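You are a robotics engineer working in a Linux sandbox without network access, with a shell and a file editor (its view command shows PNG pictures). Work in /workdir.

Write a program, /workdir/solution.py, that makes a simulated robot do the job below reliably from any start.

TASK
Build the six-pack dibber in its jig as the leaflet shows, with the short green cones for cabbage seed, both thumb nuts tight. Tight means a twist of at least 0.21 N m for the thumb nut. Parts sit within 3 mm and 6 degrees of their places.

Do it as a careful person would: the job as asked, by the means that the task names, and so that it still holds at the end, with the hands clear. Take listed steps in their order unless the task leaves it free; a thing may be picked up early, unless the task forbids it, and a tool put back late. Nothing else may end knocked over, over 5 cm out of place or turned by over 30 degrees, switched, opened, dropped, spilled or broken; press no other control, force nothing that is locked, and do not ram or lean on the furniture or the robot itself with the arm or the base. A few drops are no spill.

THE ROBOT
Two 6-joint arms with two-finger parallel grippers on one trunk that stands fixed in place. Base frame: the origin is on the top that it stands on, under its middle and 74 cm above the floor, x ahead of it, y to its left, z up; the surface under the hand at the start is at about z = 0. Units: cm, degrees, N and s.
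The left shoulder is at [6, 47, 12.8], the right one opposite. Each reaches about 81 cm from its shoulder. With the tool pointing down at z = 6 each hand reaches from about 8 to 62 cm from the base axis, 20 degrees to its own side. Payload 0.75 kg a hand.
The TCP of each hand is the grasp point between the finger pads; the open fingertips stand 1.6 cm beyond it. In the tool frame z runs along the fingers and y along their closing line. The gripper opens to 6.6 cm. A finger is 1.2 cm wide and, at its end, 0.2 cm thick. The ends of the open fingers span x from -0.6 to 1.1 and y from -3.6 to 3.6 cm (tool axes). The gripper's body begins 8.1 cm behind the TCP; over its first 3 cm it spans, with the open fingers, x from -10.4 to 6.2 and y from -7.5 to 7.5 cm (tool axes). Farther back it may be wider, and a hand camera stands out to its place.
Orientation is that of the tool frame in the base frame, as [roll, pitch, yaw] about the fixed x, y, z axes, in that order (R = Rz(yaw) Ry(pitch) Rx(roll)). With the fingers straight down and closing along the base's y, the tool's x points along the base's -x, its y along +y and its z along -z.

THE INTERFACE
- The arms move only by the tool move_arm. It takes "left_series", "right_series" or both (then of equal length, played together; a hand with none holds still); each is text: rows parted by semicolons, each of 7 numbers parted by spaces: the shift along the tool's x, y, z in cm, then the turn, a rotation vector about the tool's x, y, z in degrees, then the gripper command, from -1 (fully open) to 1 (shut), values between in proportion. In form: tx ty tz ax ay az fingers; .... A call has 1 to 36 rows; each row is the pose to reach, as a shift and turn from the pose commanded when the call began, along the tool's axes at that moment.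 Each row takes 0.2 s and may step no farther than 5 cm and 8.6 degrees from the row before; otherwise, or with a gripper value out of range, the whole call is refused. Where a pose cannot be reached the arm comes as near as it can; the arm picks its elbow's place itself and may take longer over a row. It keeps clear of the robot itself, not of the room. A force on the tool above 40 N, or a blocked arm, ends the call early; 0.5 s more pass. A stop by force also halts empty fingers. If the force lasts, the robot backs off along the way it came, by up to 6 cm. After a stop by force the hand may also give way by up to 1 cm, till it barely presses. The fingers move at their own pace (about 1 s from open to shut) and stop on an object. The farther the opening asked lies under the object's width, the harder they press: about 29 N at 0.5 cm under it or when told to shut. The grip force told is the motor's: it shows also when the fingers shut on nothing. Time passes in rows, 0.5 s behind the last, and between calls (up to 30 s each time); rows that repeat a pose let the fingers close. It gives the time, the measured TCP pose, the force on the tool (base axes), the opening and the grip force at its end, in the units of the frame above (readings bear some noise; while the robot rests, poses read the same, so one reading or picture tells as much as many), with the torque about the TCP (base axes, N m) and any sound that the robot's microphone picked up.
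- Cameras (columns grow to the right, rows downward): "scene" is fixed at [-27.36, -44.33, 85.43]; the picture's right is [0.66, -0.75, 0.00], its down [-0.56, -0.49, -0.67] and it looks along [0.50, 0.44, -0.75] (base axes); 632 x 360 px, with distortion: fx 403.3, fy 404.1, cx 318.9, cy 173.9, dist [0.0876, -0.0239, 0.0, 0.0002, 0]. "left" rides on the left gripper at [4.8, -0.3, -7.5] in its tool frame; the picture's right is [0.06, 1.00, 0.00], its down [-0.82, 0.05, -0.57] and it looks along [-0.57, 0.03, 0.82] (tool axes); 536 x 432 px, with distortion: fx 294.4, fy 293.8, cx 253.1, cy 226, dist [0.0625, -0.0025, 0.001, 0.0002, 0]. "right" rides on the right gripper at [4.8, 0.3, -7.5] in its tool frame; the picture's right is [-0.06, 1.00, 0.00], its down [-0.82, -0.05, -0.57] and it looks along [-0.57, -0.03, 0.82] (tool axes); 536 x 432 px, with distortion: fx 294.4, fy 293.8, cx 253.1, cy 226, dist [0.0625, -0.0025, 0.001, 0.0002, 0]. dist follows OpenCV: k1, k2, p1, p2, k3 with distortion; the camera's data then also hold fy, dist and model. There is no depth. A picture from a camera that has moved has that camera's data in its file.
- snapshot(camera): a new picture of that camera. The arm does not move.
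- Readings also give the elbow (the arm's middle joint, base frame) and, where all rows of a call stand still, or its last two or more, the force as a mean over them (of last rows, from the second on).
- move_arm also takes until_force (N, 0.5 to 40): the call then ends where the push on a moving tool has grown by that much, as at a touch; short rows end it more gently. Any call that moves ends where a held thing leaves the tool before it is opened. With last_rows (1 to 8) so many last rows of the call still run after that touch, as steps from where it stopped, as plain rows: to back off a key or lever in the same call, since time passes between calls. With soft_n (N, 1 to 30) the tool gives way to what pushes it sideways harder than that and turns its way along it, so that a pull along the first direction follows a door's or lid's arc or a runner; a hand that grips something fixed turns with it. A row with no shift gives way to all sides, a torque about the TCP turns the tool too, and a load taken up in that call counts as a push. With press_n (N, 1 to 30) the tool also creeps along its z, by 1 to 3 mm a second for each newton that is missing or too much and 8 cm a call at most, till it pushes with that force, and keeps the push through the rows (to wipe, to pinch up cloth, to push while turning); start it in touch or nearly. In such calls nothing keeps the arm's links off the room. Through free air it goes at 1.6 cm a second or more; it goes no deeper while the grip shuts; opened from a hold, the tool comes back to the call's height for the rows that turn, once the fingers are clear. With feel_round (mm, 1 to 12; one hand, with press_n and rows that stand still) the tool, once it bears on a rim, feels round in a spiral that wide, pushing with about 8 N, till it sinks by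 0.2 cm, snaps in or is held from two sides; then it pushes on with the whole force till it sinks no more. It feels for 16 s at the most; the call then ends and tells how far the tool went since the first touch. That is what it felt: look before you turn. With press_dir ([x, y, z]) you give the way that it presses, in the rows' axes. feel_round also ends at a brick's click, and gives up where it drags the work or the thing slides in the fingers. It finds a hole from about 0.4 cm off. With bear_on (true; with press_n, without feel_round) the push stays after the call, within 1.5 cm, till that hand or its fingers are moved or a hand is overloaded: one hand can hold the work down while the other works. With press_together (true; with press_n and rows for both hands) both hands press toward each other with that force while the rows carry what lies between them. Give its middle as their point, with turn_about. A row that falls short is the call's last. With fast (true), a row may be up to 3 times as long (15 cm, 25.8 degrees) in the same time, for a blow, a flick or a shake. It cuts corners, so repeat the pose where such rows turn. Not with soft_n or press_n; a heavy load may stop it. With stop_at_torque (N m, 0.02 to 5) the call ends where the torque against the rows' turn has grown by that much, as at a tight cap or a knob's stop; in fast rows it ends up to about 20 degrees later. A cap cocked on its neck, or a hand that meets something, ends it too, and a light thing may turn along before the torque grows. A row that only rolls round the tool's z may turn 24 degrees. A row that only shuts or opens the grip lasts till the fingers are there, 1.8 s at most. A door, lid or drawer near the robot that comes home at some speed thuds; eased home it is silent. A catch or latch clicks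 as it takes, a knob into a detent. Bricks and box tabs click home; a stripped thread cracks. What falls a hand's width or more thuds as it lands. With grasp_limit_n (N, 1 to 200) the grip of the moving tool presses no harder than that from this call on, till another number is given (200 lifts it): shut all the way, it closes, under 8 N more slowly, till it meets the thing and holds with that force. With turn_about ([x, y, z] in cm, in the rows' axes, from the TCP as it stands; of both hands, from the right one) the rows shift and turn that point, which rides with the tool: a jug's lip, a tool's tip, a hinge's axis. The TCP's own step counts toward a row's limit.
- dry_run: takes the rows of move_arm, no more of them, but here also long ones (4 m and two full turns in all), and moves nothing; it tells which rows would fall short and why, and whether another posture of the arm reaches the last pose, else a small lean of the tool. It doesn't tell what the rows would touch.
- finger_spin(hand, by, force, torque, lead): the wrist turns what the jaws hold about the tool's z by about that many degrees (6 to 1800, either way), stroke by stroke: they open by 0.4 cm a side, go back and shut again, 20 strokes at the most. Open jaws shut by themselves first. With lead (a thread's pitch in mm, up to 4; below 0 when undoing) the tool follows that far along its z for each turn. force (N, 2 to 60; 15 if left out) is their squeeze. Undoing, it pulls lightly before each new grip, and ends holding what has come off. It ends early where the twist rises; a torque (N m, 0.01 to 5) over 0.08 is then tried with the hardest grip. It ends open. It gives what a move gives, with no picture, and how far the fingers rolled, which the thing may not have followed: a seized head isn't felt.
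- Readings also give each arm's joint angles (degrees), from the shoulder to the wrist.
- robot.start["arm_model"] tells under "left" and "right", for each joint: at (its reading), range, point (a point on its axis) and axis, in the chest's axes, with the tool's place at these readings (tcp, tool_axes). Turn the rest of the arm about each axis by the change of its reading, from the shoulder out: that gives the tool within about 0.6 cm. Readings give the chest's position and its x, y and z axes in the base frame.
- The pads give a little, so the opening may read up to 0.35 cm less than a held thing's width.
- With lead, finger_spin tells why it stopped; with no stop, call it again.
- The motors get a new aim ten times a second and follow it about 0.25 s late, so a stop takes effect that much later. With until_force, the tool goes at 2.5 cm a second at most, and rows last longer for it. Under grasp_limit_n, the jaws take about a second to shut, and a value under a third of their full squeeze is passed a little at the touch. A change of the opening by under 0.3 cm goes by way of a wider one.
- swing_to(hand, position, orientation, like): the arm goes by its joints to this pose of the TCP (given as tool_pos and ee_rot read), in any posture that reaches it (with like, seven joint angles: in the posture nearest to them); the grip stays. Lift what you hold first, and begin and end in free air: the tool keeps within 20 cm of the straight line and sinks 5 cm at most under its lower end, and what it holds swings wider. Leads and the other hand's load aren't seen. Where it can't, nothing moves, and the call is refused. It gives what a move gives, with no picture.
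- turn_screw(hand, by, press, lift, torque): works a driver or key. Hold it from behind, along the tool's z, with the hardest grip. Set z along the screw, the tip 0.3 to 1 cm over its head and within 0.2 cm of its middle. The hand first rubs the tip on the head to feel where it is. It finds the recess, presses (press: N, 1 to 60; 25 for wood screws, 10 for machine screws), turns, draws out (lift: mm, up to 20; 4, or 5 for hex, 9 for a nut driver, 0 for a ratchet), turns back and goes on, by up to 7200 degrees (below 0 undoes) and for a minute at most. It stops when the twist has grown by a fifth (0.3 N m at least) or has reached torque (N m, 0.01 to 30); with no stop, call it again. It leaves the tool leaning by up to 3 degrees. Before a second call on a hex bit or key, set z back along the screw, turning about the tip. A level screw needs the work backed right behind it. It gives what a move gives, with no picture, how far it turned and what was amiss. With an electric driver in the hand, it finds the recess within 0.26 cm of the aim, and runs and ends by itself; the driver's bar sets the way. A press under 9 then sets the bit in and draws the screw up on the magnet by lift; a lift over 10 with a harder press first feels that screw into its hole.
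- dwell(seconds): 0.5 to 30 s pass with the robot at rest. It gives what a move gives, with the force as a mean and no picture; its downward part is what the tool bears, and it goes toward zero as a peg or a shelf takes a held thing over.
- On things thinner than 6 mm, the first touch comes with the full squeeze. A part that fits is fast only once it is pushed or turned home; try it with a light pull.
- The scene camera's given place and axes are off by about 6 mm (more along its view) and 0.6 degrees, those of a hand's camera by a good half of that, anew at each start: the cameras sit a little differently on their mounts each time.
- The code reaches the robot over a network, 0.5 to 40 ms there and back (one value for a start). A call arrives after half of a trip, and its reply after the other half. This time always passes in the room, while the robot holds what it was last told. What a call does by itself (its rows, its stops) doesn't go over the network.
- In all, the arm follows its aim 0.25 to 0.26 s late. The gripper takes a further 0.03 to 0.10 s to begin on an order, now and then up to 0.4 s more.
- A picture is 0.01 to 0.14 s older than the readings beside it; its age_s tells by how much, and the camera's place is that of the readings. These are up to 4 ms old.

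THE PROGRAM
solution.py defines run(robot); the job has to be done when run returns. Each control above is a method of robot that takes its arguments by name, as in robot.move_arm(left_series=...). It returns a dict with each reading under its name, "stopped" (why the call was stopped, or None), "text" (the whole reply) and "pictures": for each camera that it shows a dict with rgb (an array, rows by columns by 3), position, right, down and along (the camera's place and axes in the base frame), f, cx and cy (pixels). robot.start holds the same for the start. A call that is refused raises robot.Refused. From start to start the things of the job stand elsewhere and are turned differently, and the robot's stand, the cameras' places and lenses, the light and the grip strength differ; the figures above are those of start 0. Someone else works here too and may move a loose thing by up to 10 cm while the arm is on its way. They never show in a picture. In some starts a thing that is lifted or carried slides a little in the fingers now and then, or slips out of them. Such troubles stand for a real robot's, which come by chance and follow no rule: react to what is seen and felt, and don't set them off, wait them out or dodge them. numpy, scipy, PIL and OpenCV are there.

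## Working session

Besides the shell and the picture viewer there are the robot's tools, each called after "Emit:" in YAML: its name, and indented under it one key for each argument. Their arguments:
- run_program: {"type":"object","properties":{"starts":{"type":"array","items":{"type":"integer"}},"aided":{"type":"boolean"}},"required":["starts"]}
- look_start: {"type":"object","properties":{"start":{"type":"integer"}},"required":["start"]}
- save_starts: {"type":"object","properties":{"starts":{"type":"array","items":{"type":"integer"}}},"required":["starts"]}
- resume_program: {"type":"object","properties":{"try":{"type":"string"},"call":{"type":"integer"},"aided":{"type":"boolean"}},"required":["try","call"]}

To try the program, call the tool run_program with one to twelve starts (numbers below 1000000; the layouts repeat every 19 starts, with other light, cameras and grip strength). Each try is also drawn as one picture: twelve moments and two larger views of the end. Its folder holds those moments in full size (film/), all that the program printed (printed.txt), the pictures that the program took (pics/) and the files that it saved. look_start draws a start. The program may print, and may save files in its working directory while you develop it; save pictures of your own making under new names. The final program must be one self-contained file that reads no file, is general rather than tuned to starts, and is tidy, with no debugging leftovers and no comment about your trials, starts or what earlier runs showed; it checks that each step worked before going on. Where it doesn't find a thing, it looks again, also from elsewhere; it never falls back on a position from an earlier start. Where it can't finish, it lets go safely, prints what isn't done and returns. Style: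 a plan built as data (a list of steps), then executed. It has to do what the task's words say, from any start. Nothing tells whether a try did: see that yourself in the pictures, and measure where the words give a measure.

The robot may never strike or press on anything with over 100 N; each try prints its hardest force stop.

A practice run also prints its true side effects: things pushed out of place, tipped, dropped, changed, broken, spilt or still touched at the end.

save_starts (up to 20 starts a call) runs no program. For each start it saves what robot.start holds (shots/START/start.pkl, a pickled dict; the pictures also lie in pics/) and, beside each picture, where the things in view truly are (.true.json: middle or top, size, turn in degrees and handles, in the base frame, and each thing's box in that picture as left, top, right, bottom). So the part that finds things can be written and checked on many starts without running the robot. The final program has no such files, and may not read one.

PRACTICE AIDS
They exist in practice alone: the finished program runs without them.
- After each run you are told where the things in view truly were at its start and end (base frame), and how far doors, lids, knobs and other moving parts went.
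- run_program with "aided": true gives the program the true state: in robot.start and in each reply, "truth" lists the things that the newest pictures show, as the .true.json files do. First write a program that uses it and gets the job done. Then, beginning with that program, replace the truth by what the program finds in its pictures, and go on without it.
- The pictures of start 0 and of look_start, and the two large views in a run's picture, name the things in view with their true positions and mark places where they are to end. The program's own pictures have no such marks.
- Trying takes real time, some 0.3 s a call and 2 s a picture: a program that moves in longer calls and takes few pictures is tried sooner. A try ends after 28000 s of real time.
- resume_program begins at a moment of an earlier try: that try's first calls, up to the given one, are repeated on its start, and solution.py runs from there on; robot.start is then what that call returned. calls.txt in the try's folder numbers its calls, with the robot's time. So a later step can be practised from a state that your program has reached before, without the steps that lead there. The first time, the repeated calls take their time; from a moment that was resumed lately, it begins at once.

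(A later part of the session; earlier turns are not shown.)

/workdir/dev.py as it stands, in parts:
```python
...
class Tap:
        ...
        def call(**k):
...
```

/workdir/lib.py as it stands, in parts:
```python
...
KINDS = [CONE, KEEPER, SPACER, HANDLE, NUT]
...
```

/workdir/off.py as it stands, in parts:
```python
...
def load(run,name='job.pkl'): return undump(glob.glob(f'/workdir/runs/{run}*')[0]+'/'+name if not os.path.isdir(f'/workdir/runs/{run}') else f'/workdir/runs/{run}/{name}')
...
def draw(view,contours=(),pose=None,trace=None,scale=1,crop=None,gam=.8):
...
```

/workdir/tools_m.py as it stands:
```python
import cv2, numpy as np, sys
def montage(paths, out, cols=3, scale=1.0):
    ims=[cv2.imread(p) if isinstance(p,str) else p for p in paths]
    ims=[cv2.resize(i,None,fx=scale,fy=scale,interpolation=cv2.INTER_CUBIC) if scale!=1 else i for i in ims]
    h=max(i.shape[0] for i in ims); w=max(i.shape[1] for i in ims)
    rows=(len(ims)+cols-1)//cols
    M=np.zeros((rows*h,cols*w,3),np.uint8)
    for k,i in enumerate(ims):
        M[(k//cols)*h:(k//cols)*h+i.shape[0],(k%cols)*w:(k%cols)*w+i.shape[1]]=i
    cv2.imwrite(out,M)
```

Emit:
run_program:
  starts: [1,2,3,4,13,14]
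  aided: true

```text
start 1: the program ran to its end; ended at 486 s after 232 calls; force stops 0; side effects: none; picture: runs/022_start1/film.png
truly, at the start (base frame, cm): short cone middle [37.6, 29.4, 2.0], turned 10.0 degrees; short cone middle [42.0, 11.2, 2.0], turned 45.0 degrees; short cone middle [13.5, 12.6, 2.0], turned 81.0 degrees; short cone middle [36.4, 20.2, 1.7], turned 63.0 degrees; short cone middle [22.3, 10.7, 2.0], turned 136.0 degrees; short cone middle [33.3, -17.2, 2.0], turned 102.0 degrees; keeper plate middle [47.3, -29.6, 0.6], turned -82.0 degrees; dibber handle middle [37.4, -33.2, 1.0], turned 71.0 degrees; spacer middle [12.5, -15.2, 2.0], turned 139.0 degrees; spacer middle [17.6, -2.3, 2.0], turned 143.0 degrees; thumb nut middle [38.9, 22.0, 0.9], turned 117.0 degrees; thumb nut middle [28.2, -43.1, 0.9], turned -137.0 degrees; long cone middle [25.6, 24.3, 4.1], turned -90.0 degrees; cone block middle [28.0, 22.0, 3.1], turned -90.0 degrees; long cone middle [30.4, 28.9, 4.1], turned -90.0 degrees; dibber plate middle [30.0, -5.0, 9.7], turned -90.0 degrees
truly, at the end (base frame, cm): short cone middle [28.1, -5.2, 4.7], turned -46.0 degrees; short cone middle [28.0, -1.0, 4.7], turned -39.0 degrees; short cone middle [32.1, -5.1, 4.7], turned -177.0 degrees; short cone middle [27.9, -9.1, 4.7], turned -45.0 degrees; short cone middle [32.1, -1.1, 4.7], turned -167.0 degrees; short cone middle [33.3, -17.2, 2.0], turned 102.0 degrees; keeper plate middle [47.3, -29.6, 0.6], turned -82.0 degrees; dibber handle middle [37.4, -33.2, 1.0], turned 71.0 degrees; spacer middle [12.5, -15.2, 2.0], turned 139.0 degrees; spacer middle [17.6, -2.3, 2.0], turned 143.0 degrees; thumb nut middle [28.2, -43.1, 0.9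], turned -137.0 degrees; dibber plate middle [30.1, -5.1, 9.7], turned -90.0 degrees; cone block middle [28.0, 22.0, 3.1], turned -90.0 degrees; long cone middle [25.6, 24.3, 4.1], turned -90.0 degrees; leaflet middle [56.4, 4.9, 13.3], turned -88.0 degrees
.   -0.    0.   -0.  ]
   held 0.96 [ 0.04 -0.03  0.   -0.    0.   -0.  ]
   held 0.91 [-0.04  0.03  0.   -0.   -0.    0.  ]
  [177] down 2.2 lag 0.03
   held 0.92 [-0.03 -0.   -0.   -0.    0.    0.  ]
  [179] down 0.4 lag 0.22
   placed 0.97 [-0.03  0.06 -0.19 -0.21  0.04  0.  ]
[182] short cone [35.88 20.48  1.53] 37 left tilt -15 cost 0.3 seat 4 
   before 0.96 [-0.01  0.01 -0.07 -1.3   0.7  -0.  ]
   held 0.9 [ 0.05 -0.04 -0.    0.    0.    0.  ]
   held 0.96 [-0.03  0.03  0.   -0.   -0.    0.  ]
   held 0.91 [ 0.   -0.01 -0.    0.    0.    0.  ]
   held 0.88 [ 0.02 -0.02 -0.    0.    0.   -0.  ]
  [200] down 2.2 lag 0.04
   held 1.0 [ 0.    0.02 -0.   -0.   -0.   -0.  ]
  [202] down 0.4 lag 0.01
   placed 1.0 [ 0.05  0.05 -0.18 -0.06  0.    0.  ]
[205] short cone [44.96  2.96  0.72] 74 left tilt 40 cost 3.8 seat 5 
   before 1.0 [-0.11  0.04 -0.17  1.48 -0.7  -0.  ]
   held 0.81 [ 0.03 -0.03  0.    0.   -0.    0.  ]
   held 1.0 [ 0.02 -0.01 -0.    0.    0.   -0.  ]
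   held 0.87 [-0.02  0.02 -0.   -0.   -0.   -0.  ]
   held 0.87 [-0. -0.  0. -0. -0.  0.]
  [227] down 2.2 lag 0.03
   held 0.89 [-0. -0.  0.  0. -0. -0.]
  [229] down 0.4 lag -0.09
   placed 1.0 [-0.03  0.01 -0.1  -0.04 -0.05 -0.  ]
Setback in 'set the six short green cones in the plate': no hand can bring a short cone to its place
Setback in 'set the six short green cones in the plate': no hand can bring a short cone to its place
Setback in 'set the six short green cones in the plate': no hand can bring a short cone to its place
Setback in 'set the six short green cones in the plate': no hand can bring a short cone to its place
Setback in 'set the six short green cones in the plate': no hand can bring a short cone to its place
Setback in 'set the six short green cones in the plate': no hand can bring a short cone to its place
Setback in 'set the six short green cones in the plate': no hand can bring a short cone to its place
Setback in 'set the six short green cones in the plate': no hand can bring a short cone to its place
Setback in 'set the six short green cones in the plate': no hand can bring a short cone to its place
Setback in 'set the six short green cones in the plate': no hand can bring a short cone to its place
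Setback in 'set the six short green cones in the plate': no hand can bring a short cone to its place
Setback in 'set the six short green cones in the plate': no hand can bring a short cone to its place
GAVE UP set the six short green cones in the plate
calls 232 cpu 168

start 2: the program ran to its end; ended at 1544 s after 958 calls; force stops 0; side effects: none; picture: runs/022_start2/film.png
truly, at the start (base frame, cm): short cone middle [37.7, 8.5, 2.0], turned -110.0 degrees; short cone middle [15.0, 6.5, 2.0], turned 90.0 degrees; short cone middle [25.8, 4.4, 1.4], turned 33.0 degrees; short cone middle [34.2, 28.7, 2.0], turned -59.0 degrees; short cone middle [42.3, -5.7, 2.0], turned 104.0 degrees; short cone middle [19.8, -6.8, 2.0], turned 146.0 degrees; keeper plate middle [21.8, -41.4, 0.6], turned -97.0 degrees; dibber handle middle [36.7, -48.2, 1.0], turned 49.0 degrees; spacer middle [11.3, -21.3, 2.0], turned -166.0 degrees; thumb nut middle [18.7, 2.1, 0.9], turned 179.0 degrees; thumb nut middle [20.9, -24.9, 0.9], turned 101.0 degrees; dibber plate middle [30.0, -10.0, 9.7], turned -90.0 degrees; long cone middle [25.6, 19.3, 4.1], turned -90.0 degrees; cone block middle [28.0, 17.0, 3.1], turned -90.0 degrees; long cone middle [30.4, 23.9, 4.1], turned -90.0 degrees; leaflet middle [57.6, -9.7, 13.3], turned -86.0 degrees
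truly, at the end (base frame, cm): short cone middle [27.9, -9.9, 4.7], turned -83.0 degrees; short cone middle [27.9, -14.0, 4.7], turned -22.0 degrees; short cone middle [28.0, -5.8, 4.7], turned 36.0 degrees; short cone middle [32.0, -6.0, 4.7], turned 161.0 degrees; short cone middle [32.0, -10.0, 4.7], turned 101.0 degrees; keeper plate middle [30.0, -10.0, 7.3], turned -91.0 degrees; dibber handle middle [30.0, -9.9, 12.9], turned 90.0 degrees; spacer middle [29.9, -17.3, 9.9], turned 134.0 degrees; spacer middle [30.1, -2.6, 9.9], turned -113.0 degrees; thumb nut middle [29.9, -17.4, 14.8], turned 74.0 degrees; thumb nut middle [30.1, -2.6, 14.7], turned 9.0 degrees; long cone middle [30.4, 23.9, 4.1], turned -90.0 degrees; long cone middle [25.6, 19.3, 4.1], turned -90.0 degrees; cone block middle [28.0, 17.0, 3.1], turned -90.0 degrees
.08 z 14.19 [30.39 -2.73 16.09]
  [589] spin 330 0.06 z 14.19 [30.36 -2.87 16.07]
  [600] spin 160 0.06 z 14.08 [30.3  -2.56 16.15]
  [601] spin 320 0.11 z 14.08 [30.34 -2.76 16.06]
  [605] spin 330 0.11 z 14.08 [30.28 -2.8  16.02]
[610] thumb nut [30.47 -2.54 14.98] 0 right tilt 0 cost 75.0 seat 1 
   before 0.63 [-0.26  0.25 -0.    0.    0.    0.  ]
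  [624] tight 4 0.08 w 3.08
  [628] tight 16 0.10 w 3.08
  [632] tight 28 0.12 w 3.08
  [636] tight 39 0.14 w 3.08
  [640] tight 49 0.15 w 3.08
  [652] tight 9 0.23 w 3.00
  [656] tight 13 0.20 w 3.00
  [660] tight 19 0.22 w 3.00
  [664] tight 23 0.25 w 3.00
  [668] tight 26 0.25 w 3.00
  [672] tight 29 0.27 w 3.00
  [676] tight 32 0.28 w 3.00
  [680] tight 35 0.26 w 3.00
  [684] tight 38 0.31 w 3.00
[686] thumb nut [ 30.46 -17.4   15.11] 0 right tilt 0 cost 315.0 seat 0 
   before 0.83 [ 0.02 -0.02 -0.    0.    0.   -0.  ]
  [698] tight 4 0.05 w 3.04
  [702] tight 16 0.06 w 3.04
  [706] tight 28 0.01 w 3.04
  [710] tight 40 0.07 w 3.04
  [714] tight 52 0.03 w 3.04
  [725] tight 12 0.12 w 3.08
  [729] tight 23 0.09 w 3.08
  [733] tight 35 0.09 w 3.08
  [737] tight 47 0.11 w 3.08
  [747] tight 11 0.12 w 3.00
  [751] tight 23 0.07 w 3.00
  [755] tight 35 0.13 w 3.00
  [759] tight 45 0.09 w 3.00
  [769] tight 12 0.11 w 3.08
  [773] tight 24 0.13 w 3.08
  [777] tight 34 0.09 w 3.08
  [781] tight 46 0.10 w 3.08
  [791] tight 12 0.09 w 3.00
  [795] tight 24 0.12 w 3.00
  [799] tight 35 0.11 w 3.00
  [803] tight 47 0.14 w 3.00
  [813] tight 9 0.14 w 3.08
  [817] tight 19 0.18 w 3.08
  [821] tight 26 0.20 w 3.08
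  [825] tight 32 0.17 w 3.08
  [829] tight 41 0.20 w 3.08
  [833] tight 46 0.16 w 3.08
  [845] tight 8 0.20 w 3.00
  [849] tight 14 0.20 w 3.00
  [853] tight 20 0.23 w 3.00
  [857] tight 24 0.22 w 3.00
  [861] tight 28 0.19 w 3.00
  [865] tight 35 0.24 w 3.00
  [869] tight 38 0.22 w 3.00
  [873] tight 43 0.23 w 3.00
  [877] tight 47 0.26 w 3.00
  [887] tight 3 0.21 w 3.08
  [891] tight 8 0.21 w 3.08
  [895] tight 13 0.24 w 3.08
  [899] tight 16 0.25 w 3.08
  [903] tight 19 0.26 w 3.08
  [907] tight 22 0.26 w 3.08
  [911] tight 25 0.24 w 3.08
  [915] tight 29 0.26 w 3.08
  [919] tight 32 0.27 w 3.08
  [923] tight 35 0.27 w 3.08
  [927] tight 38 0.25 w 3.08
  [931] tight 41 0.27 w 3.08
  [935] tight 44 0.29 w 3.08
[937] thumb nut [30.38 -2.89 14.96] 0 right tilt 0 cost 75.0 seat 1 
   before 0.73 [ 0.11 -0.19 -0.    0.    0.    0.  ]
  [950] tight 4 0.26 w 3.00
  [954] tight 7 0.32 w 3.00
DONE
calls 958 cpu 56

start 3: the program ran to its end; ended at 2151 s after 1332 calls; force stops 1, the hardest at 40 N; side effects: none; picture: runs/022_start3/film.png
truly, at the start (base frame, cm): short cone middle [3.1, 21.7, 2.0], turned 161.0 degrees; short cone middle [25.0, 16.0, 2.0], turned 54.0 degrees; short cone middle [-1.2, 16.2, 2.0], turned -166.0 degrees; short cone middle [6.0, 33.3, 2.0], turned 170.0 degrees; short cone middle [25.4, -5.6, 2.0], turned -109.0 degrees; short cone middle [4.3, 8.4, 2.0], turned -77.0 degrees; keeper plate middle [36.5, -37.0, 0.6], turned -40.0 degrees; dibber handle middle [13.1, -32.5, 1.0], turned -59.0 degrees; spacer middle [-7.2, -8.5, 2.0], turned 48.0 degrees; spacer middle [1.5, -13.3, 2.0], turned 124.0 degrees; thumb nut middle [24.9, -19.6, 0.9], turned -31.0 degrees; thumb nut middle [25.3, 3.8, 0.9],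 turned -170.0 degrees; leaflet middle [39.6, -0.9, 13.3], turned -92.0 degrees; dibber plate middle [15.0, -5.0, 9.7], turned -90.0 degrees; long cone middle [15.4, 28.9, 4.1], turned -90.0 degrees; cone block middle [13.0, 22.0, 3.1], turned -90.0 degrees
truly, at the end (base frame, cm): short cone middle [12.9, -5.1, 4.7], turned 168.0 degrees; short cone middle [13.0, -0.9, 4.7], turned -155.0 degrees; keeper plate middle [15.0, -5.0, 7.3], turned -91.0 degrees; dibber handle middle [15.1, -5.0, 12.9], turned -91.0 degrees; spacer middle [14.9, -12.4, 9.9], turned -88.0 degrees; spacer middle [15.1, 2.4, 9.9], turned 157.0 degrees; thumb nut middle [14.9, -12.5, 14.7], turned -31.0 degrees; thumb nut middle [15.1, 2.3, 14.8], turned -96.0 degrees; long cone middle [15.4, 28.9, 4.1], turned -90.0 degrees; long cone middle [10.6, 24.3, 4.1], turned -90.0 degrees; cone block middle [13.0, 22.0, 3.1], turned -90.0 degrees
0.06 w 3.02
  [950] tight 24 0.06 w 3.02
  [954] tight 36 0.07 w 3.02
  [958] tight 48 0.04 w 3.02
Setback in 'tighten the second thumb nut': the thumb nut does not get tight
[960] thumb nut [15.08  2.4  14.99] 0 left tilt -13 cost 120.0 seat 1 
   before 0.87 [-0.02  0.03 -0.    0.    0.    0.  ]
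  [974] tight 4 0.04 w 2.99
  [978] tight 16 0.00 w 3.02
  [982] tight 28 0.02 w 3.02
  [986] tight 40 0.02 w 3.02
  [990] tight 52 0.09 w 3.02
  [1004] tight 12 0.03 w 3.07
  [1008] tight 24 0.03 w 3.07
  [1012] tight 36 0.06 w 3.07
  [1016] tight 48 0.03 w 3.07
  [1029] tight 12 0.00 w 3.07
  [1033] tight 24 0.11 w 3.07
  [1037] tight 36 0.08 w 3.07
  [1041] tight 48 0.08 w 3.07
  [1055] tight 12 0.01 w 3.02
  [1059] tight 24 0.01 w 3.02
  [1063] tight 36 0.04 w 3.02
  [1067] tight 48 0.01 w 3.02
  [1079] tight 12 -0.04 w 3.07
  [1083] tight 24 -0.01 w 3.07
  [1087] tight 36 0.08 w 3.07
  [1091] tight 48 0.07 w 3.07
  [1107] tight 12 0.01 w 2.99
  [1111] tight 24 0.02 w 2.99
  [1115] tight 36 0.03 w 2.99
  [1119] tight 48 0.07 w 2.99
  [1133] tight 12 0.01 w 3.07
  [1137] tight 24 0.05 w 3.07
  [1141] tight 36 0.16 w 3.07
  [1145] tight 44 0.06 w 3.07
  [1156] tight 12 0.06 w 2.99
  [1160] tight 24 0.03 w 2.99
  [1164] tight 36 0.13 w 2.99
  [1168] tight 46 0.12 w 2.99
Setback in 'tighten the second thumb nut': the thumb nut does not get tight
[1170] thumb nut [15.09  2.43 14.88] 0 left tilt 0 cost 75.0 seat 1 
   before 0.68 [-0.07  0.04 -0.    0.    0.   -0.  ]
  [1182] tight 4 0.12 w 3.07
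  [1186] tight 15 0.15 w 3.07
  [1190] tight 24 0.18 w 3.07
  [1194] tight 32 0.14 w 3.07
  [1198] tight 42 0.15 w 3.07
  [1202] tight 51 0.16 w 3.07
  [1212] tight 8 0.24 w 3.02
  [1216] tight 11 0.20 w 3.02
  [1220] tight 17 0.23 w 3.02
  [1224] tight 21 0.22 w 2.99
  [1228] tight 26 0.23 w 2.99
  [1232] tight 30 0.24 w 2.99
  [1236] tight 34 0.22 w 2.99
  [1240] tight 39 0.23 w 2.99
  [1244] tight 43 0.30 w 2.99
[1246] thumb nut [ 15.09 -12.21  14.86] 0 right tilt -20 cost 120.0 seat 0 
   before 0.62 [-0.16  0.16 -0.    0.    0.   -0.  ]
  [1264] tight 4 0.28 w 3.07
  [1268] tight 7 0.23 w 3.07
  [1272] tight 11 0.14 w 3.04
  [1284] tight 9 0.09 w 3.04
  [1288] tight 21 0.48 w 3.02
[1290] thumb nut [15.09  2.51 14.86] 0 left tilt 0 cost 75.0 seat 1 
   before 0.63 [ 0.05  0.01 -0.    0.    0.   -0.  ]
  [1306] tight 4 0.21 w 3.07
  [1310] tight 9 0.10 w 3.02
  [1320] tight 12 0.17 w 3.02
  [1324] tight 19 0.29 w 2.99
  [1328] tight 22 0.30 w 2.99
DONE
calls 1332 cpu 73

start 4: the program ran to its end; ended at 1437 s after 723 calls; force stops 0; side effects: none; picture: runs/022_start4/film.png
truly, at the start (base frame, cm): short cone middle [40.1, 35.9, 2.0], turned -138.0 degrees; short cone middle [35.3, 13.6, 2.0], turned 128.0 degrees; short cone middle [35.1, 37.5, 2.0], turned -147.0 degrees; short cone middle [22.7, 22.5, 2.0], turned -109.0 degrees; short cone middle [50.9, -8.9, 2.0], turned 164.0 degrees; short cone middle [50.6, 3.3, 2.0], turned -38.0 degrees; keeper plate middle [12.9, -17.1, 0.6], turned -95.0 degrees; dibber handle middle [30.3, -40.2, 1.0], turned 131.0 degrees; spacer middle [61.5, -29.9, 2.0], turned -34.0 degrees; spacer middle [33.7, -23.6, 2.0], turned 93.0 degrees; thumb nut middle [51.2, -1.6, 0.9], turned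 97.0 degrees; thumb nut middle [27.0, -6.9, 0.9], turned -8.0 degrees; dibber plate middle [40.0, -5.0, 9.7], turned -90.0 degrees; long cone middle [36.7, 22.6, 4.1], turned -72.0 degrees; cone block middle [39.7, 21.2, 3.1], turned -72.0 degrees; long cone middle [39.9, 28.5, 4.1], turned -72.0 degrees
truly, at the end (base frame, cm): short cone middle [41.9, -5.1, 4.7], turned 106.0 degrees; short cone middle [41.9, -1.0, 4.7], turned -164.0 degrees; short cone middle [42.0, -9.2, 4.7], turned -19.0 degrees; keeper plate middle [39.9, -5.1, 7.3], turned 90.0 degrees; dibber handle middle [39.9, -5.2, 12.9], turned -90.0 degrees; spacer middle [39.9, 2.3, 9.9], turned 12.0 degrees; spacer middle [39.9, -12.5, 9.9], turned -176.0 degrees; thumb nut middle [51.2, -1.6, 0.9], turned 97.0 degrees; thumb nut middle [39.9, -12.5, 15.4], turned 169.0 degrees; dibber plate middle [39.9, -5.1, 9.7], turned -90.0 degrees; leaflet middle [66.3, 5.9, 13.3], turned -85.0 degrees; long cone middle [39.9, 28.5, 4.1], turned -72.0 degrees; long cone middle [36.7, 22.6, 4.1], turned -72.0 degrees; cone block middle [39.7, 21.2, 3.1], turned -72.0 degrees
0.4 [ 0.17 -0.07  0.    0.    0.    0.  ]
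  [610] the thumb nut is not where it was
   placed 0.24 [-0.03  0.28  0.08  1.3  -0.41  0.  ]
  [624] parts leaflet True block [39.3  21.29] [('thumb ', 50.9, -1.4, 0.8, 0)]
Setback in 'start the two thumb nuts': the thumb nut is not where it was
[624] thumb nut [50.9  -1.4   0.84] 0 left tilt 20 cost 13.5 seat 1 
   before 0.39 [ 0.08 -0.07  0.    0.    0.    0.  ]
  [627] the thumb nut is not where it was
   placed 0.22 [ 0.03  0.04 -0.06 -0.32 -0.67 -0.  ]
  [640] parts leaflet True block [39.3  21.29] [('thumb ', 50.9, -1.4, 0.8, 0)]
Setback in 'start the two thumb nuts': the thumb nut is not where it was
[640] thumb nut [50.89 -1.41  0.84] 0 left tilt 20 cost 12.4 seat 1 
   before 0.38 [ 0.15 -0.05  0.    0.    0.    0.  ]
  [643] the thumb nut is not where it was
  [656] parts leaflet True block [39.3  21.29] [('thumb ', 50.9, -1.4, 0.8, 0)]
Setback in 'start the two thumb nuts': the thumb nut is not where it was
[656] thumb nut [50.9  -1.41  0.84] 0 left tilt 20 cost 15.7 seat 1 
   before 0.3 [ 0.09 -0.08  0.    0.    0.    0.  ]
  [659] the thumb nut is not where it was
   placed 0.15 [ 0.08 -0.04 -0.14 -0.17 -0.14 -0.  ]
  [673] parts leaflet True block [39.3  21.29] [('thumb ', 50.9, -1.4, 0.9, 0)]
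Setback in 'start the two thumb nuts': the thumb nut is not where it was
[673] thumb nut [50.89 -1.41  0.86] 0 left tilt 20 cost 15.5 seat 1 
   before 0.38 [ 0.13 -0.05  0.    0.    0.    0.  ]
  [676] the thumb nut is not where it was
   placed 0.29 [0.03 0.01 0.15 0.19 0.22 0.  ]
  [690] parts leaflet True block [39.3  21.29] [('thumb ', 50.9, -1.4, 0.8, 0)]
Setback in 'start the two thumb nuts': the thumb nut is not where it was
[690] thumb nut [50.91 -1.41  0.84] 0 left tilt 20 cost 16.0 seat 1 
   before 0.35 [ 0.09 -0.06  0.    0.    0.    0.  ]
  [693] the thumb nut is not where it was
   placed 0.21 [ 0.12 -0.01  0.18 -0.01  0.01  0.  ]
  [707] parts leaflet True block [39.29 21.26] [('thumb ', 50.9, -1.4, 0.8, 0)]
Setback in 'start the two thumb nuts': the thumb nut is not where it was
[707] thumb nut [50.91 -1.42  0.84] 0 left tilt 20 cost 11.9 seat 1 
   before 0.33 [ 0.13 -0.06  0.    0.    0.    0.  ]
  [710] the thumb nut is not where it was
   placed 0.19 [ 0.11 -0.16  0.29 -0.45 -0.96 -0.  ]
  [723] parts leaflet True block [39.28 21.14] [('thumb ', 50.9, -1.4, 0.8, 0)]
Setback in 'start the two thumb nuts': the thumb nut is not where it was
GAVE UP start the two thumb nuts
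calls 723 cpu 75

start 13: the program ran to its end; ended at 1273 s after 800 calls; force stops 0; side effects: none; picture: runs/022_start13/film.png
truly, at the start (base frame, cm): short cone middle [51.9, 25.3, 2.0], turned -175.0 degrees; short cone middle [38.2, 44.0, 2.0], turned 127.0 degrees; short cone middle [49.7, 14.4, 2.0], turned -82.0 degrees; short cone middle [31.5, 0.5, 2.0], turned 144.0 degrees; short cone middle [28.1, 27.6, 2.0], turned -155.0 degrees; short cone middle [26.5, 39.8, 2.0], turned -57.0 degrees; keeper plate middle [29.9, -25.9, 0.6], turned -85.0 degrees; dibber handle middle [55.7, -31.0, 1.0], turned -173.0 degrees; spacer middle [17.9, -23.3, 2.0], turned 74.0 degrees; spacer middle [50.1, -3.6, 2.0], turned 169.0 degrees; thumb nut middle [14.9, -1.8, 0.9], turned -125.0 degrees; thumb nut middle [50.1, 10.1, 0.9], turned -17.0 degrees; dibber plate middle [40.0, 5.0, 9.7], turned -90.0 degrees; long cone middle [35.6, 34.3, 4.1], turned -90.0 degrees; cone block middle [38.0, 32.0, 3.1], turned -90.0 degrees; long cone middle [40.4, 38.9, 4.1], turned -90.0 degrees
truly, at the end (base frame, cm): short cone middle [42.2, 5.1, 4.7], turned 138.0 degrees; short cone middle [42.1, 9.1, 4.7], turned 86.0 degrees; short cone middle [38.0, 0.9, 4.7], turned -138.0 degrees; short cone middle [38.1, 9.2, 4.7], turned -115.0 degrees; short cone middle [42.2, 1.0, 4.7], turned -168.0 degrees; short cone middle [38.1, 5.1, 4.7], turned -130.0 degrees; keeper plate middle [32.1, -24.6, 0.6], turned -82.0 degrees; dibber handle middle [55.7, -31.0, 1.0], turned -173.0 degrees; spacer middle [17.9, -23.3, 2.0], turned 74.0 degrees; spacer middle [50.1, -3.6, 2.0], turned 169.0 degrees; thumb nut middle [14.9, -1.8, 0.9], turned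 -125.0 degrees; thumb nut middle [50.1, 10.1, 0.9], turned -17.0 degrees; long cone middle [35.6, 34.3, 4.1], turned -90.0 degrees; long cone middle [40.4, 38.9, 4.1], turned -90.0 degrees; cone block middle [38.0, 32.0, 3.1], turned -90.0 degrees; dibber plate middle [40.1, 5.1, 9.7], turned -90.0 degrees
   0.   -0.09]
   held 0.94 [ 0.46  0.12  0.   -0.   -0.    1.35]
   held 0.87 [-0.    0.01 -0.    0.   -0.    0.01]
   held 0.92 [-0.01 -0.    0.   -0.   -0.    0.17]
   held 0.71 [ 0.04  0.02  0.   -0.    0.   -0.3 ]
   slid 1.0 [-0.11 -0.02  0.01  0.19  1.32  0.02]
  [686] down 7.1 lag 1.03
   held 1.0 [ 0.   -0.   -0.   -0.    0.   -0.01]
   held 0.73 [ 0.09  0.    0.   -0.   -0.   -0.33]
   slid 1.0 [-0.01 -0.01 -0.1   0.26  1.5  -0.09]
  [696] down 7.1 lag 1.03
   held 1.0 [ 0.01  0.    0.   -0.    0.    0.  ]
   held 0.73 [ 0.1 -0.   0.  -0.  -0.  -0.5]
   slid 1.0 [-0.02 -0.01 -0.11  0.35  1.66 -0.1 ]
  [706] down 7.1 lag 1.05
   held 1.0 [ 0.01 -0.    0.   -0.    0.   -0.02]
   held 0.7 [ 0.11  0.01  0.    0.   -0.   -0.49]
   slid 1.0 [-0.01 -0.01 -0.11  0.26  1.63 -0.16]
  [715] down 7.1 lag 1.06
  [716] the keeper plate does not go into its place
   placed 0.13 [-0.17 -0.02 -0.09 -0.2  -1.14  1.25]
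  [732] parts leaflet True block [38.29 32.35] [('spacer', 50.5, -3.2, 2.0, 0), ('spacer', 18.3, -23.0, 1.8, 0), ('handle', 56.2, -30.7, 1.0, 0), ('thumb ', 15.4, -1.5, 0.7, 0), ('thumb ', 50.4, 10.5, 0.9, 0), ('keeper', 32.6, -24.2, 0.6, 0)]
Setback in 'lay the keeper plate on the cones': the keeper plate does not go into its place
[732] keeper plate [ 32.59 -24.18   0.64] 0 right tilt -30 cost 5.0 seat 0 
   before 0.96 [ 0.04 -0.01  0.    0.    0.    0.07]
   held 0.95 [ 0.23 -0.07  0.   -0.   -0.   -0.91]
   held 0.95 [-0.    0.   -0.   -0.   -0.   -0.02]
   held 0.93 [-0.   -0.01 -0.    0.    0.   -0.04]
   held 0.9 [ 0.06 -0.03  0.   -0.    0.   -0.1 ]
  [757] down 7.1 lag 1.17
   held 0.89 [-0.   -0.01  0.    0.    0.   -0.  ]
   held 0.85 [ 0.02  0.02 -0.   -0.   -0.    0.08]
  [764] down 7.1 lag 1.22
   held 0.84 [ 0.   -0.02  0.   -0.   -0.    0.02]
   held 0.82 [ 0.    0.03 -0.   -0.   -0.    0.06]
  [771] down 7.1 lag 1.24
   held 0.88 [ 0.   -0.02 -0.    0.    0.    0.03]
   held 0.83 [ 0.    0.02  0.    0.   -0.    0.11]
  [782] down 7.1 lag 1.26
  [783] the keeper plate does not go into its place
   placed 0.08 [ 0.08  0.06  0.14 -0.15 -0.55  1.34]
  [800] parts leaflet True block [38.29 32.35] [('spacer', 50.5, -3.2, 2.0, 0), ('spacer', 18.3, -23.0, 1.8, 0), ('handle', 56.2, -30.7, 1.0, 0), ('thumb ', 15.4, -1.5, 0.7, 0), ('thumb ', 50.4, 10.5, 0.9, 0), ('keeper', 32.7, -24.3, 0.6, 0)]
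Setback in 'lay the keeper plate on the cones': the keeper plate does not go into its place
GAVE UP lay the keeper plate on the cones
calls 800 cpu 65

start 14: the program ran to its end; ended at 501 s after 245 calls; force stops 0; side effects: none; picture: runs/022_start14/film.png
truly, at the start (base frame, cm): short cone middle [30.4, 11.5, 2.0], turned 103.0 degrees; short cone middle [31.2, 28.5, 2.0], turned -97.0 degrees; short cone middle [14.2, 14.3, 2.0], turned 163.0 degrees; short cone middle [17.1, 34.1, 2.0], turned 16.0 degrees; short cone middle [16.8, 5.6, 2.0], turned -59.0 degrees; keeper plate middle [12.2, -31.3, 0.6], turned 51.0 degrees; dibber handle middle [28.4, -30.9, 1.0], turned 79.0 degrees; spacer middle [34.4, -23.3, 2.0], turned -24.0 degrees; spacer middle [45.9, -28.0, 2.0], turned 172.0 degrees; thumb nut middle [5.4, -11.2, 0.9], turned -85.0 degrees; thumb nut middle [36.2, -15.8, 0.9], turned 64.0 degrees; dibber plate middle [25.0, -5.0, 9.7], turned -90.0 degrees; leaflet middle [52.8, 0.8, 13.3], turned -89.0 degrees; cone block middle [23.0, 22.0, 3.1], turned -90.0 degrees; long cone middle [20.6, 24.3, 4.1], turned -90.0 degrees; long cone middle [25.4, 28.9, 4.1], turned -90.0 degrees
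truly, at the end (base frame, cm): short cone middle [30.4, 11.5, 2.0], turned 103.0 degrees; short cone middle [23.0, -1.0, 4.7], turned -54.0 degrees; short cone middle [27.1, -5.1, 4.7], turned 136.0 degrees; short cone middle [22.9, -5.2, 4.7], turned -74.0 degrees; short cone middle [27.0, -1.1, 4.7], turned -104.0 degrees; keeper plate middle [12.2, -31.3, 0.6], turned 51.0 degrees; dibber handle middle [28.4, -30.9, 1.0], turned 79.0 degrees; spacer middle [34.4, -23.3, 2.0], turned -24.0 degrees; spacer middle [45.9, -28.0, 2.0], turned 172.0 degrees; thumb nut middle [5.4, -11.2, 0.9], turned -85.0 degrees; thumb nut middle [36.2, -15.8, 0.9], turned 64.0 degrees; long cone middle [25.4, 28.9, 4.1], turned -90.0 degrees; leaflet middle [52.8, 0.8, 13.3], turned -89.0 degrees; long cone middle [20.6, 24.3, 4.1], turned -90.0 degrees; dibber plate middle [25.0, -5.1, 9.7], turned -90.0 degrees; cone block middle [23.0, 22.0, 3.1], turned -90.0 degrees
2.2 lag 0.21
   held 1.0 [ 0. -0.  0. -0. -0. -0.]
  [188] down 0.4 lag 0.13
   placed 1.0 [ 0.01 -0.06 -0.13  0.03  0.06 -0.  ]
[191] short cone [30.08 11.54  1.92] 0 left tilt -15 cost 0.2 seat 4 
   before 0.88 [0.04 0.08 0.   0.   0.   0.  ]
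   held 0.39 [-0.01  0.07  0.   -0.   -0.    0.  ]
   slid 0.44 [ 0.29  0.05 -0.19  0.05 -4.47 -0.  ]
  [197] the short cone sits badly in the fingers
   placed 0.0 [ 0.  0. -0.  0.  0.  0.]
   placed 0.0 [ 0.  0. -0.  0.  0.  0.]
  [210] parts leaflet True block [22.69 22.02] [('short ', 10.3, 21.8, 1.9, 0), ('spacer', 34.2, -23.3, 1.9, 0), ('spacer', 45.7, -27.9, 1.9, 0), ('handle', 28.2, -30.9, 1.0, 0), ('thumb ', 5.1, -11.2, 0.9, 0), ('thumb ', 35.9, -15.7, 0.9, 0), ('short ', 30.1, 11.5, 1.9, 0)]
  [245] parts leaflet True block False [('short ', 10.3, 21.8, 1.9, 0), ('spacer', 34.2, -23.3, 1.9, 0), ('spacer', 45.7, -27.9, 1.9, 0), ('handle', 28.2, -30.9, 1.0, 0), ('thumb ', 5.1, -11.2, 0.9, 0), ('thumb ', 35.9, -15.7, 0.9, 0), ('short ', 30.1, 11.5, 1.9, 0)]
Setback in 'set the six short green cones in the plate': the short cone sits badly in the fingers
Setback in 'set the six short green cones in the plate': no hand can bring a short cone to its place
Setback in 'set the six short green cones in the plate': no hand can bring a short cone to its place
Setback in 'set the six short green cones in the plate': no hand can bring a short cone to its place
Setback in 'set the six short green cones in the plate': no hand can bring a short cone to its place
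Setback in 'set the six short green cones in the plate': no hand can bring a short cone to its place
Setback in 'set the six short green cones in the plate': no hand can bring a short cone to its place
Setback in 'set the six short green cones in the plate': no hand can bring a short cone to its place
Setback in 'set the six short green cones in the plate': no hand can bring a short cone to its place
Setback in 'set the six short green cones in the plate': no hand can bring a short cone to its place
Setback in 'set the six short green cones in the plate': no hand can bring a short cone to its place
Setback in 'set the six short green cones in the plate': no hand can bring a short cone to its place
Setback in 'set the six short green cones in the plate': no hand can bring a short cone to its place
Setback in 'set the six short green cones in the plate': no hand can bring a short cone to its place
GAVE UP set the six short green cones in the plate
calls 245 cpu 59
```

```bash
cd /workdir
for s in 1 14; do echo == $s; grep -v "held\|down\|before" runs/022_start$s/printed.txt | cut -c1-330 | head -24; done
```

```text
== 1
  [69] calibrated 22 0.17
  [69] parts leaflet True block [27.43 22.12] [('short ', 35.9, 20.5, 1.5, 37), ('short ', 36.9, 29.7, 1.9, 0), ('short ', 13.1, 12.6, 1.9, 0), ('short ', 41.6, 11.5, 1.9, 0), ('short ', 21.9, 10.8, 1.9, 0), ('short ', 33.3, -17.0, 2.0, 77), ('keeper', 47.4, -29.2, 0.6, 0), ('spacer', 17.3, -2.3, 2.0, 0), ('spacer', 12.5, -15.3,
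[69] short cone [36.95 29.65  1.93] 0 left tilt -5 cost 0.0 seat 3 
   placed 0.97 [-0.06 -0.08 -0.11  0.01 -0.18 -0.  ]
[96] short cone [41.56 11.53  1.91] 0 left tilt -10 cost 0.1 seat 0 
  [102] the short cone is not in the grip
   placed 0.0 [ 0.  0. -0.  0.  0.  0.]
   placed 0.0 [ 0.  0. -0.  0.  0.  0.]
   placed 0.0 [ 0.  0. -0.  0.  0.  0.]
   placed 0.0 [ 0.  0. -0.  0.  0.  0.]
  [115] parts leaflet True block [27.42 22.13] [('short ', 35.9, 20.5, 1.5, 37), ('short ', 13.1, 12.6, 1.9, 0), ('short ', 21.9, 10.8, 1.9, 0), ('short ', 33.3, -17.0, 2.0, 77), ('keeper', 47.4, -29.2, 0.6, 0), ('spacer', 17.3, -2.3, 2.0, 0), ('spacer', 12.5, -15.3, 1.9, 0), ('handle', 37.5, -32.9, 1.0, 0), ('thumb ', 28.6, -42
Setback in 'set the six short green cones in the plate': the short cone is not in the grip
[115] short cone [21.86 10.79  1.86] 0 left tilt -5 cost 0.2 seat 5 
   slid 0.47 [-0.06 -0.04  0.16  0.16 -7.14  0.01]
  [121] the short cone sits badly in the fingers
   placed 0.0 [ 0.  0. -0.  0.  0.  0.]
   placed 0.0 [ 0.  0. -0.  0.  0.  0.]
   placed 0.0 [ 0.  0. -0.  0.  0.  0.]
   placed 0.0 [ 0.  0. -0.  0.  0.  0.]
  [134] parts leaflet True block [27.44 22.15] [('short ', 35.9, 20.5, 1.5, 37), ('short ', 13.1, 12.6, 1.9, 0), ('short ', 33.3, -17.0, 2.0, 77), ('keeper', 47.4, -29.2, 0.6, 0), ('spacer', 17.3, -2.3, 2.0, 0), ('spacer', 12.5, -15.3, 1.9, 0), ('handle', 37.5, -32.9, 1.0, 0), ('thumb ', 28.6, -42.9, 0.9, 0), ('thumb ', 38.3, 22
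Setback in 'set the six short green cones in the plate': the short cone sits badly in the fingers
[134] short cone [13.06 12.55  1.94] 0 left tilt -10 cost 0.2 seat 0 
   placed 1.0 [ 0.   -0.07 -0.18 -0.12 -0.16 -0.  ]
[156] short cone [21.79 10.69  1.97] 0 right tilt -15 cost 0.2 seat 2 
== 14
  [70] calibrated 22 0.15
  [70] parts leaflet True block [22.66 22.03] [('short ', 13.8, 14.3, 1.9, 0), ('short ', 30.1, 11.5, 1.9, 0), ('short ', 10.3, 21.8, 1.9, 0), ('short ', 16.5, 5.6, 1.9, 0), ('short ', 30.8, 28.6, 1.9, 0), ('short ', 16.8, 34.1, 2.0, 0), ('spacer', 34.2, -23.3, 1.9, 0), ('spacer', 45.7, -27.9, 1.9, 0), ('handle', 28.2, -30.9, 1.
  [104] parts leaflet True block [22.66 22.03] [('short ', 13.8, 14.3, 1.9, 0), ('short ', 30.1, 11.5, 1.9, 0), ('short ', 10.3, 21.8, 1.9, 0), ('short ', 16.5, 5.6, 1.9, 0), ('short ', 30.8, 28.6, 1.9, 0), ('short ', 16.8, 34.1, 2.0, 0), ('spacer', 34.2, -23.3, 1.9, 0), ('spacer', 45.7, -27.9, 1.9, 0), ('handle', 28.2, -30.9, 1
[104] short cone [13.85 14.3   1.93] 0 left tilt -5 cost 0.0 seat 0 
   placed 1.0 [-0.02 -0.05 -0.13  0.05  0.02 -0.  ]
[129] short cone [16.52  5.61  1.94] 0 right tilt -5 cost 0.0 seat 2 
   placed 1.0 [-0.03 -0.02 -0.18 -0.14 -0.09  0.  ]
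[151] short cone [16.78 34.14  1.99] 0 left tilt 0 cost 0.0 seat 3 
   placed 1.0 [-0.09 -0.03 -0.08 -0.14  0.05 -0.  ]
[172] short cone [30.84 28.6   1.89] 0 left tilt -5 cost 0.2 seat 5 
   placed 1.0 [ 0.01 -0.06 -0.13  0.03  0.06 -0.  ]
[191] short cone [30.08 11.54  1.92] 0 left tilt -15 cost 0.2 seat 4 
   slid 0.44 [ 0.29  0.05 -0.19  0.05 -4.47 -0.  ]
  [197] the short cone sits badly in the fingers
   placed 0.0 [ 0.  0. -0.  0.  0.  0.]
   placed 0.0 [ 0.  0. -0.  0.  0.  0.]
  [210] parts leaflet True block [22.69 22.02] [('short ', 10.3, 21.8, 1.9, 0), ('spacer', 34.2, -23.3, 1.9, 0), ('spacer', 45.7, -27.9, 1.9, 0), ('handle', 28.2, -30.9, 1.0, 0), ('thumb ', 5.1, -11.2, 0.9, 0), ('thumb ', 35.9, -15.7, 0.9, 0), ('short ', 30.1, 11.5, 1.9, 0)]
  [245] parts leaflet True block False [('short ', 10.3, 21.8, 1.9, 0), ('spacer', 34.2, -23.3, 1.9, 0), ('spacer', 45.7, -27.9, 1.9, 0), ('handle', 28.2, -30.9, 1.0, 0), ('thumb ', 5.1, -11.2, 0.9, 0), ('thumb ', 35.9, -15.7, 0.9, 0), ('short ', 30.1, 11.5, 1.9, 0)]
Setback in 'set the six short green cones in the plate': the short cone sits badly in the fingers
Setback in 'set the six short green cones in the plate': no hand can bring a short cone to its place
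Setback in 'set the six short green cones in the plate': no hand can bring a short cone to its place
Setback in 'set the six short green cones in the plate': no hand can bring a short cone to its place
Setback in 'set the six short green cones in the plate': no hand can bring a short cone to its place
Setback in 'set the six short green cones in the plate': no hand can bring a short cone to its place
```

View /workdir/runs/022_start1/film.png

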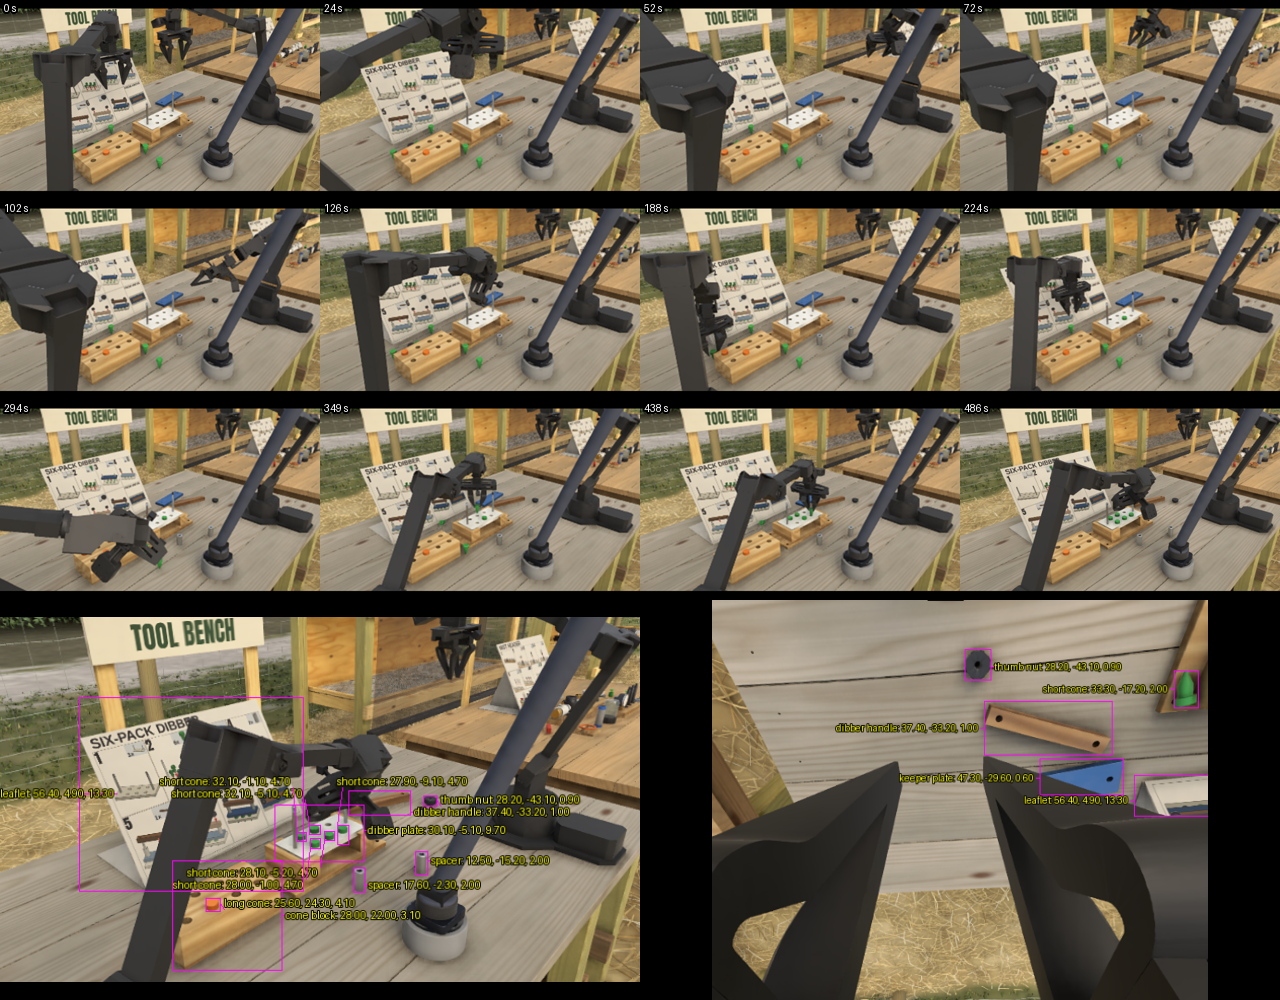

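```bash
cd /workdir && cat > sh.py <<'E'
# sh.py run:call[:tag] ...  -> montage of logged fits (first shot at/after that call)
from off import *
ims=[]; cache={}
crop=int(os.environ.get('CROP',150)); scale=float(os.environ.get('SCALE',2))
for a in sys.argv[1:]:
    r,c,*t=a.split(':'); 
    if r not in cache: cache[r]=load(r)
    b,S=cache[r]
    s=[s for s in S if s[0]!='review' and s[6]>=int(c) and (not t or s[0]==t[0])][0]
    tag,v,k,pose,share,guess,n=s
    im=draw(v,KINDS[k].contours,pose,scale=scale,crop=crop); cv2.putText(im,'%s %d %s %.2f'%(r[-7:],n,tag,share),(4,14),0,.45,(0,255,255),1); ims.append(im)
n=int(os.environ.get('COLS',4)); ims+=[0*ims[0]]*(-len(ims)%n)
cv2.imwrite('v.png',np.vstack([np.hstack(ims[i:i+n]) for i in range(0,len(ims),n)]))
E
grep -n -A6 "^\[96\]\|^\[115\]" runs/022_start1/printed.txt | cut -c1-120; grep -v "tight\|spin" runs/022_start4/printed.txt | cut -c1-110 | grep -A14 "thumb nut \[" | head -40
python sh.py 022_start1:97:before 022_start1:116:before 022_start1:116:held 022_start1:116:slid 022_start14:192:before 022_start14:192:held 022_start4:625:before 022_start4:641:before
```

```text
13:[96] short cone [41.56 11.53  1.91] 0 left tilt -10 cost 0.1 seat 0 
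14-   before 1.0 [-0.04  0.02  0.    0.    0.    0.  ]
15-  [102] the short cone is not in the grip
16-   placed 0.0 [ 0.  0. -0.  0.  0.  0.]
17-   placed 0.0 [ 0.  0. -0.  0.  0.  0.]
18-   placed 0.0 [ 0.  0. -0.  0.  0.  0.]
19-   placed 0.0 [ 0.  0. -0.  0.  0.  0.]
--
22:[115] short cone [21.86 10.79  1.86] 0 left tilt -5 cost 0.2 seat 5 
23-   before 0.83 [ 0.04 -0.    0.    0.    0.    0.  ]
24-   held 0.42 [-0.09 -0.03  0.   -0.   -0.    0.  ]
25-   slid 0.47 [-0.06 -0.04  0.16  0.16 -7.14  0.01]
26-  [121] the short cone sits badly in the fingers
27-   placed 0.0 [ 0.  0. -0.  0.  0.  0.]
28-   placed 0.0 [ 0.  0. -0.  0.  0.  0.]
[499] thumb nut [26.72 -6.83  0.93] 0 right tilt 0 cost 0.0 seat 0 
   before 0.76 [-0.01  0.02  0.    0.    0.    0.  ]
   held 0.9 [-0.02  0.01  0.   -0.    0.   -0.  ]
   held 0.99 [-0.   -0.01 -0.    0.   -0.    0.  ]
   held 0.95 [-0.  0.  0. -0.  0.  0.]
   held 0.94 [ 0. -0. -0. -0.  0.  0.]
  [518] down -0.3 lag 0.17
   placed 0.87 [ 0.02 -0.01 -0.15  0.46  0.53 -0.  ]
[523] thumb nut [50.89 -1.39  0.82] 0 left tilt 20 cost 11.5 seat 1 
   before 0.43 [ 0.09 -0.1   0.    0.    0.    0.  ]
  [526] the thumb nut is not where it was
   placed 0.15 [-0.   -0.34 -0.27  0.59  0.38  0.  ]
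  [539] parts leaflet True block [39.28 21.3 ] [('thumb ', 50.9, -1.4, 0.8, 0)]
Setback in 'start the two thumb nuts': the thumb nut is not where it was
[539] thumb nut [50.89 -1.41  0.83] 0 left tilt 20 cost 11.6 seat 1 
   before 0.27 [ 0.11 -0.09  0.    0.    0.    0.  ]
  [543] the thumb nut is not where it was
   placed 0.18 [-0.1  -0.25 -0.22  1.75 -0.09 -0.  ]
  [557] parts leaflet True block [39.28 21.3 ] [('thumb ', 50.9, -1.4, 0.8, 0)]
Setback in 'start the two thumb nuts': the thumb nut is not where it was
[557] thumb nut [50.89 -1.43  0.83] 0 left tilt 20 cost 12.4 seat 1 
   before 0.34 [ 0.08 -0.12  0.    0.    0.    0.  ]
  [560] the thumb nut is not where it was
   placed 0.16 [-0.02 -0.07 -0.11  1.35 -0.11 -0.  ]
  [574] parts leaflet True block [39.28 21.3 ] [('thumb ', 50.9, -1.4, 0.8, 0)]
Setback in 'start the two thumb nuts': the thumb nut is not where it was
[574] thumb nut [50.9  -1.43  0.83] 0 left tilt 20 cost 12.3 seat 1 
   before 0.42 [ 0.1  -0.09  0.    0.    0.    0.  ]
  [577] the thumb nut is not where it was
   placed 0.17 [-0.03  0.09 -0.01 -0.86 -0.2  -0.  ]
  [591] parts leaflet True block [39.28 21.3 ] [('thumb ', 50.9, -1.4, 0.9, 0)]
Setback in 'start the two thumb nuts': the thumb nut is not where it was
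[591] thumb nut [50.89 -1.42  0.85] 0 left tilt 20 cost 14.3 seat 1 
   before 0.4 [ 0.1  -0.09  0.    0.    0.    0.  ]
  [594] the thumb nut is not where it was
   placed 0.25 [ 0.01  0.08 -0.22 -0.47 -0.22  0.  ]
  [607] parts leaflet True block [37.99 25.42] [('thumb ', 50.9, -1.4, 0.9, 0)]
Setback in 'start the two thumb nuts': the thumb nut is not where it was
[607] thumb nut [50.91 -1.43  0.86] 0 left tilt 20 cost 14.8 seat 1 
   before 0.4 [ 0.17 -0.07  0.    0.    0.    0.  ]
```

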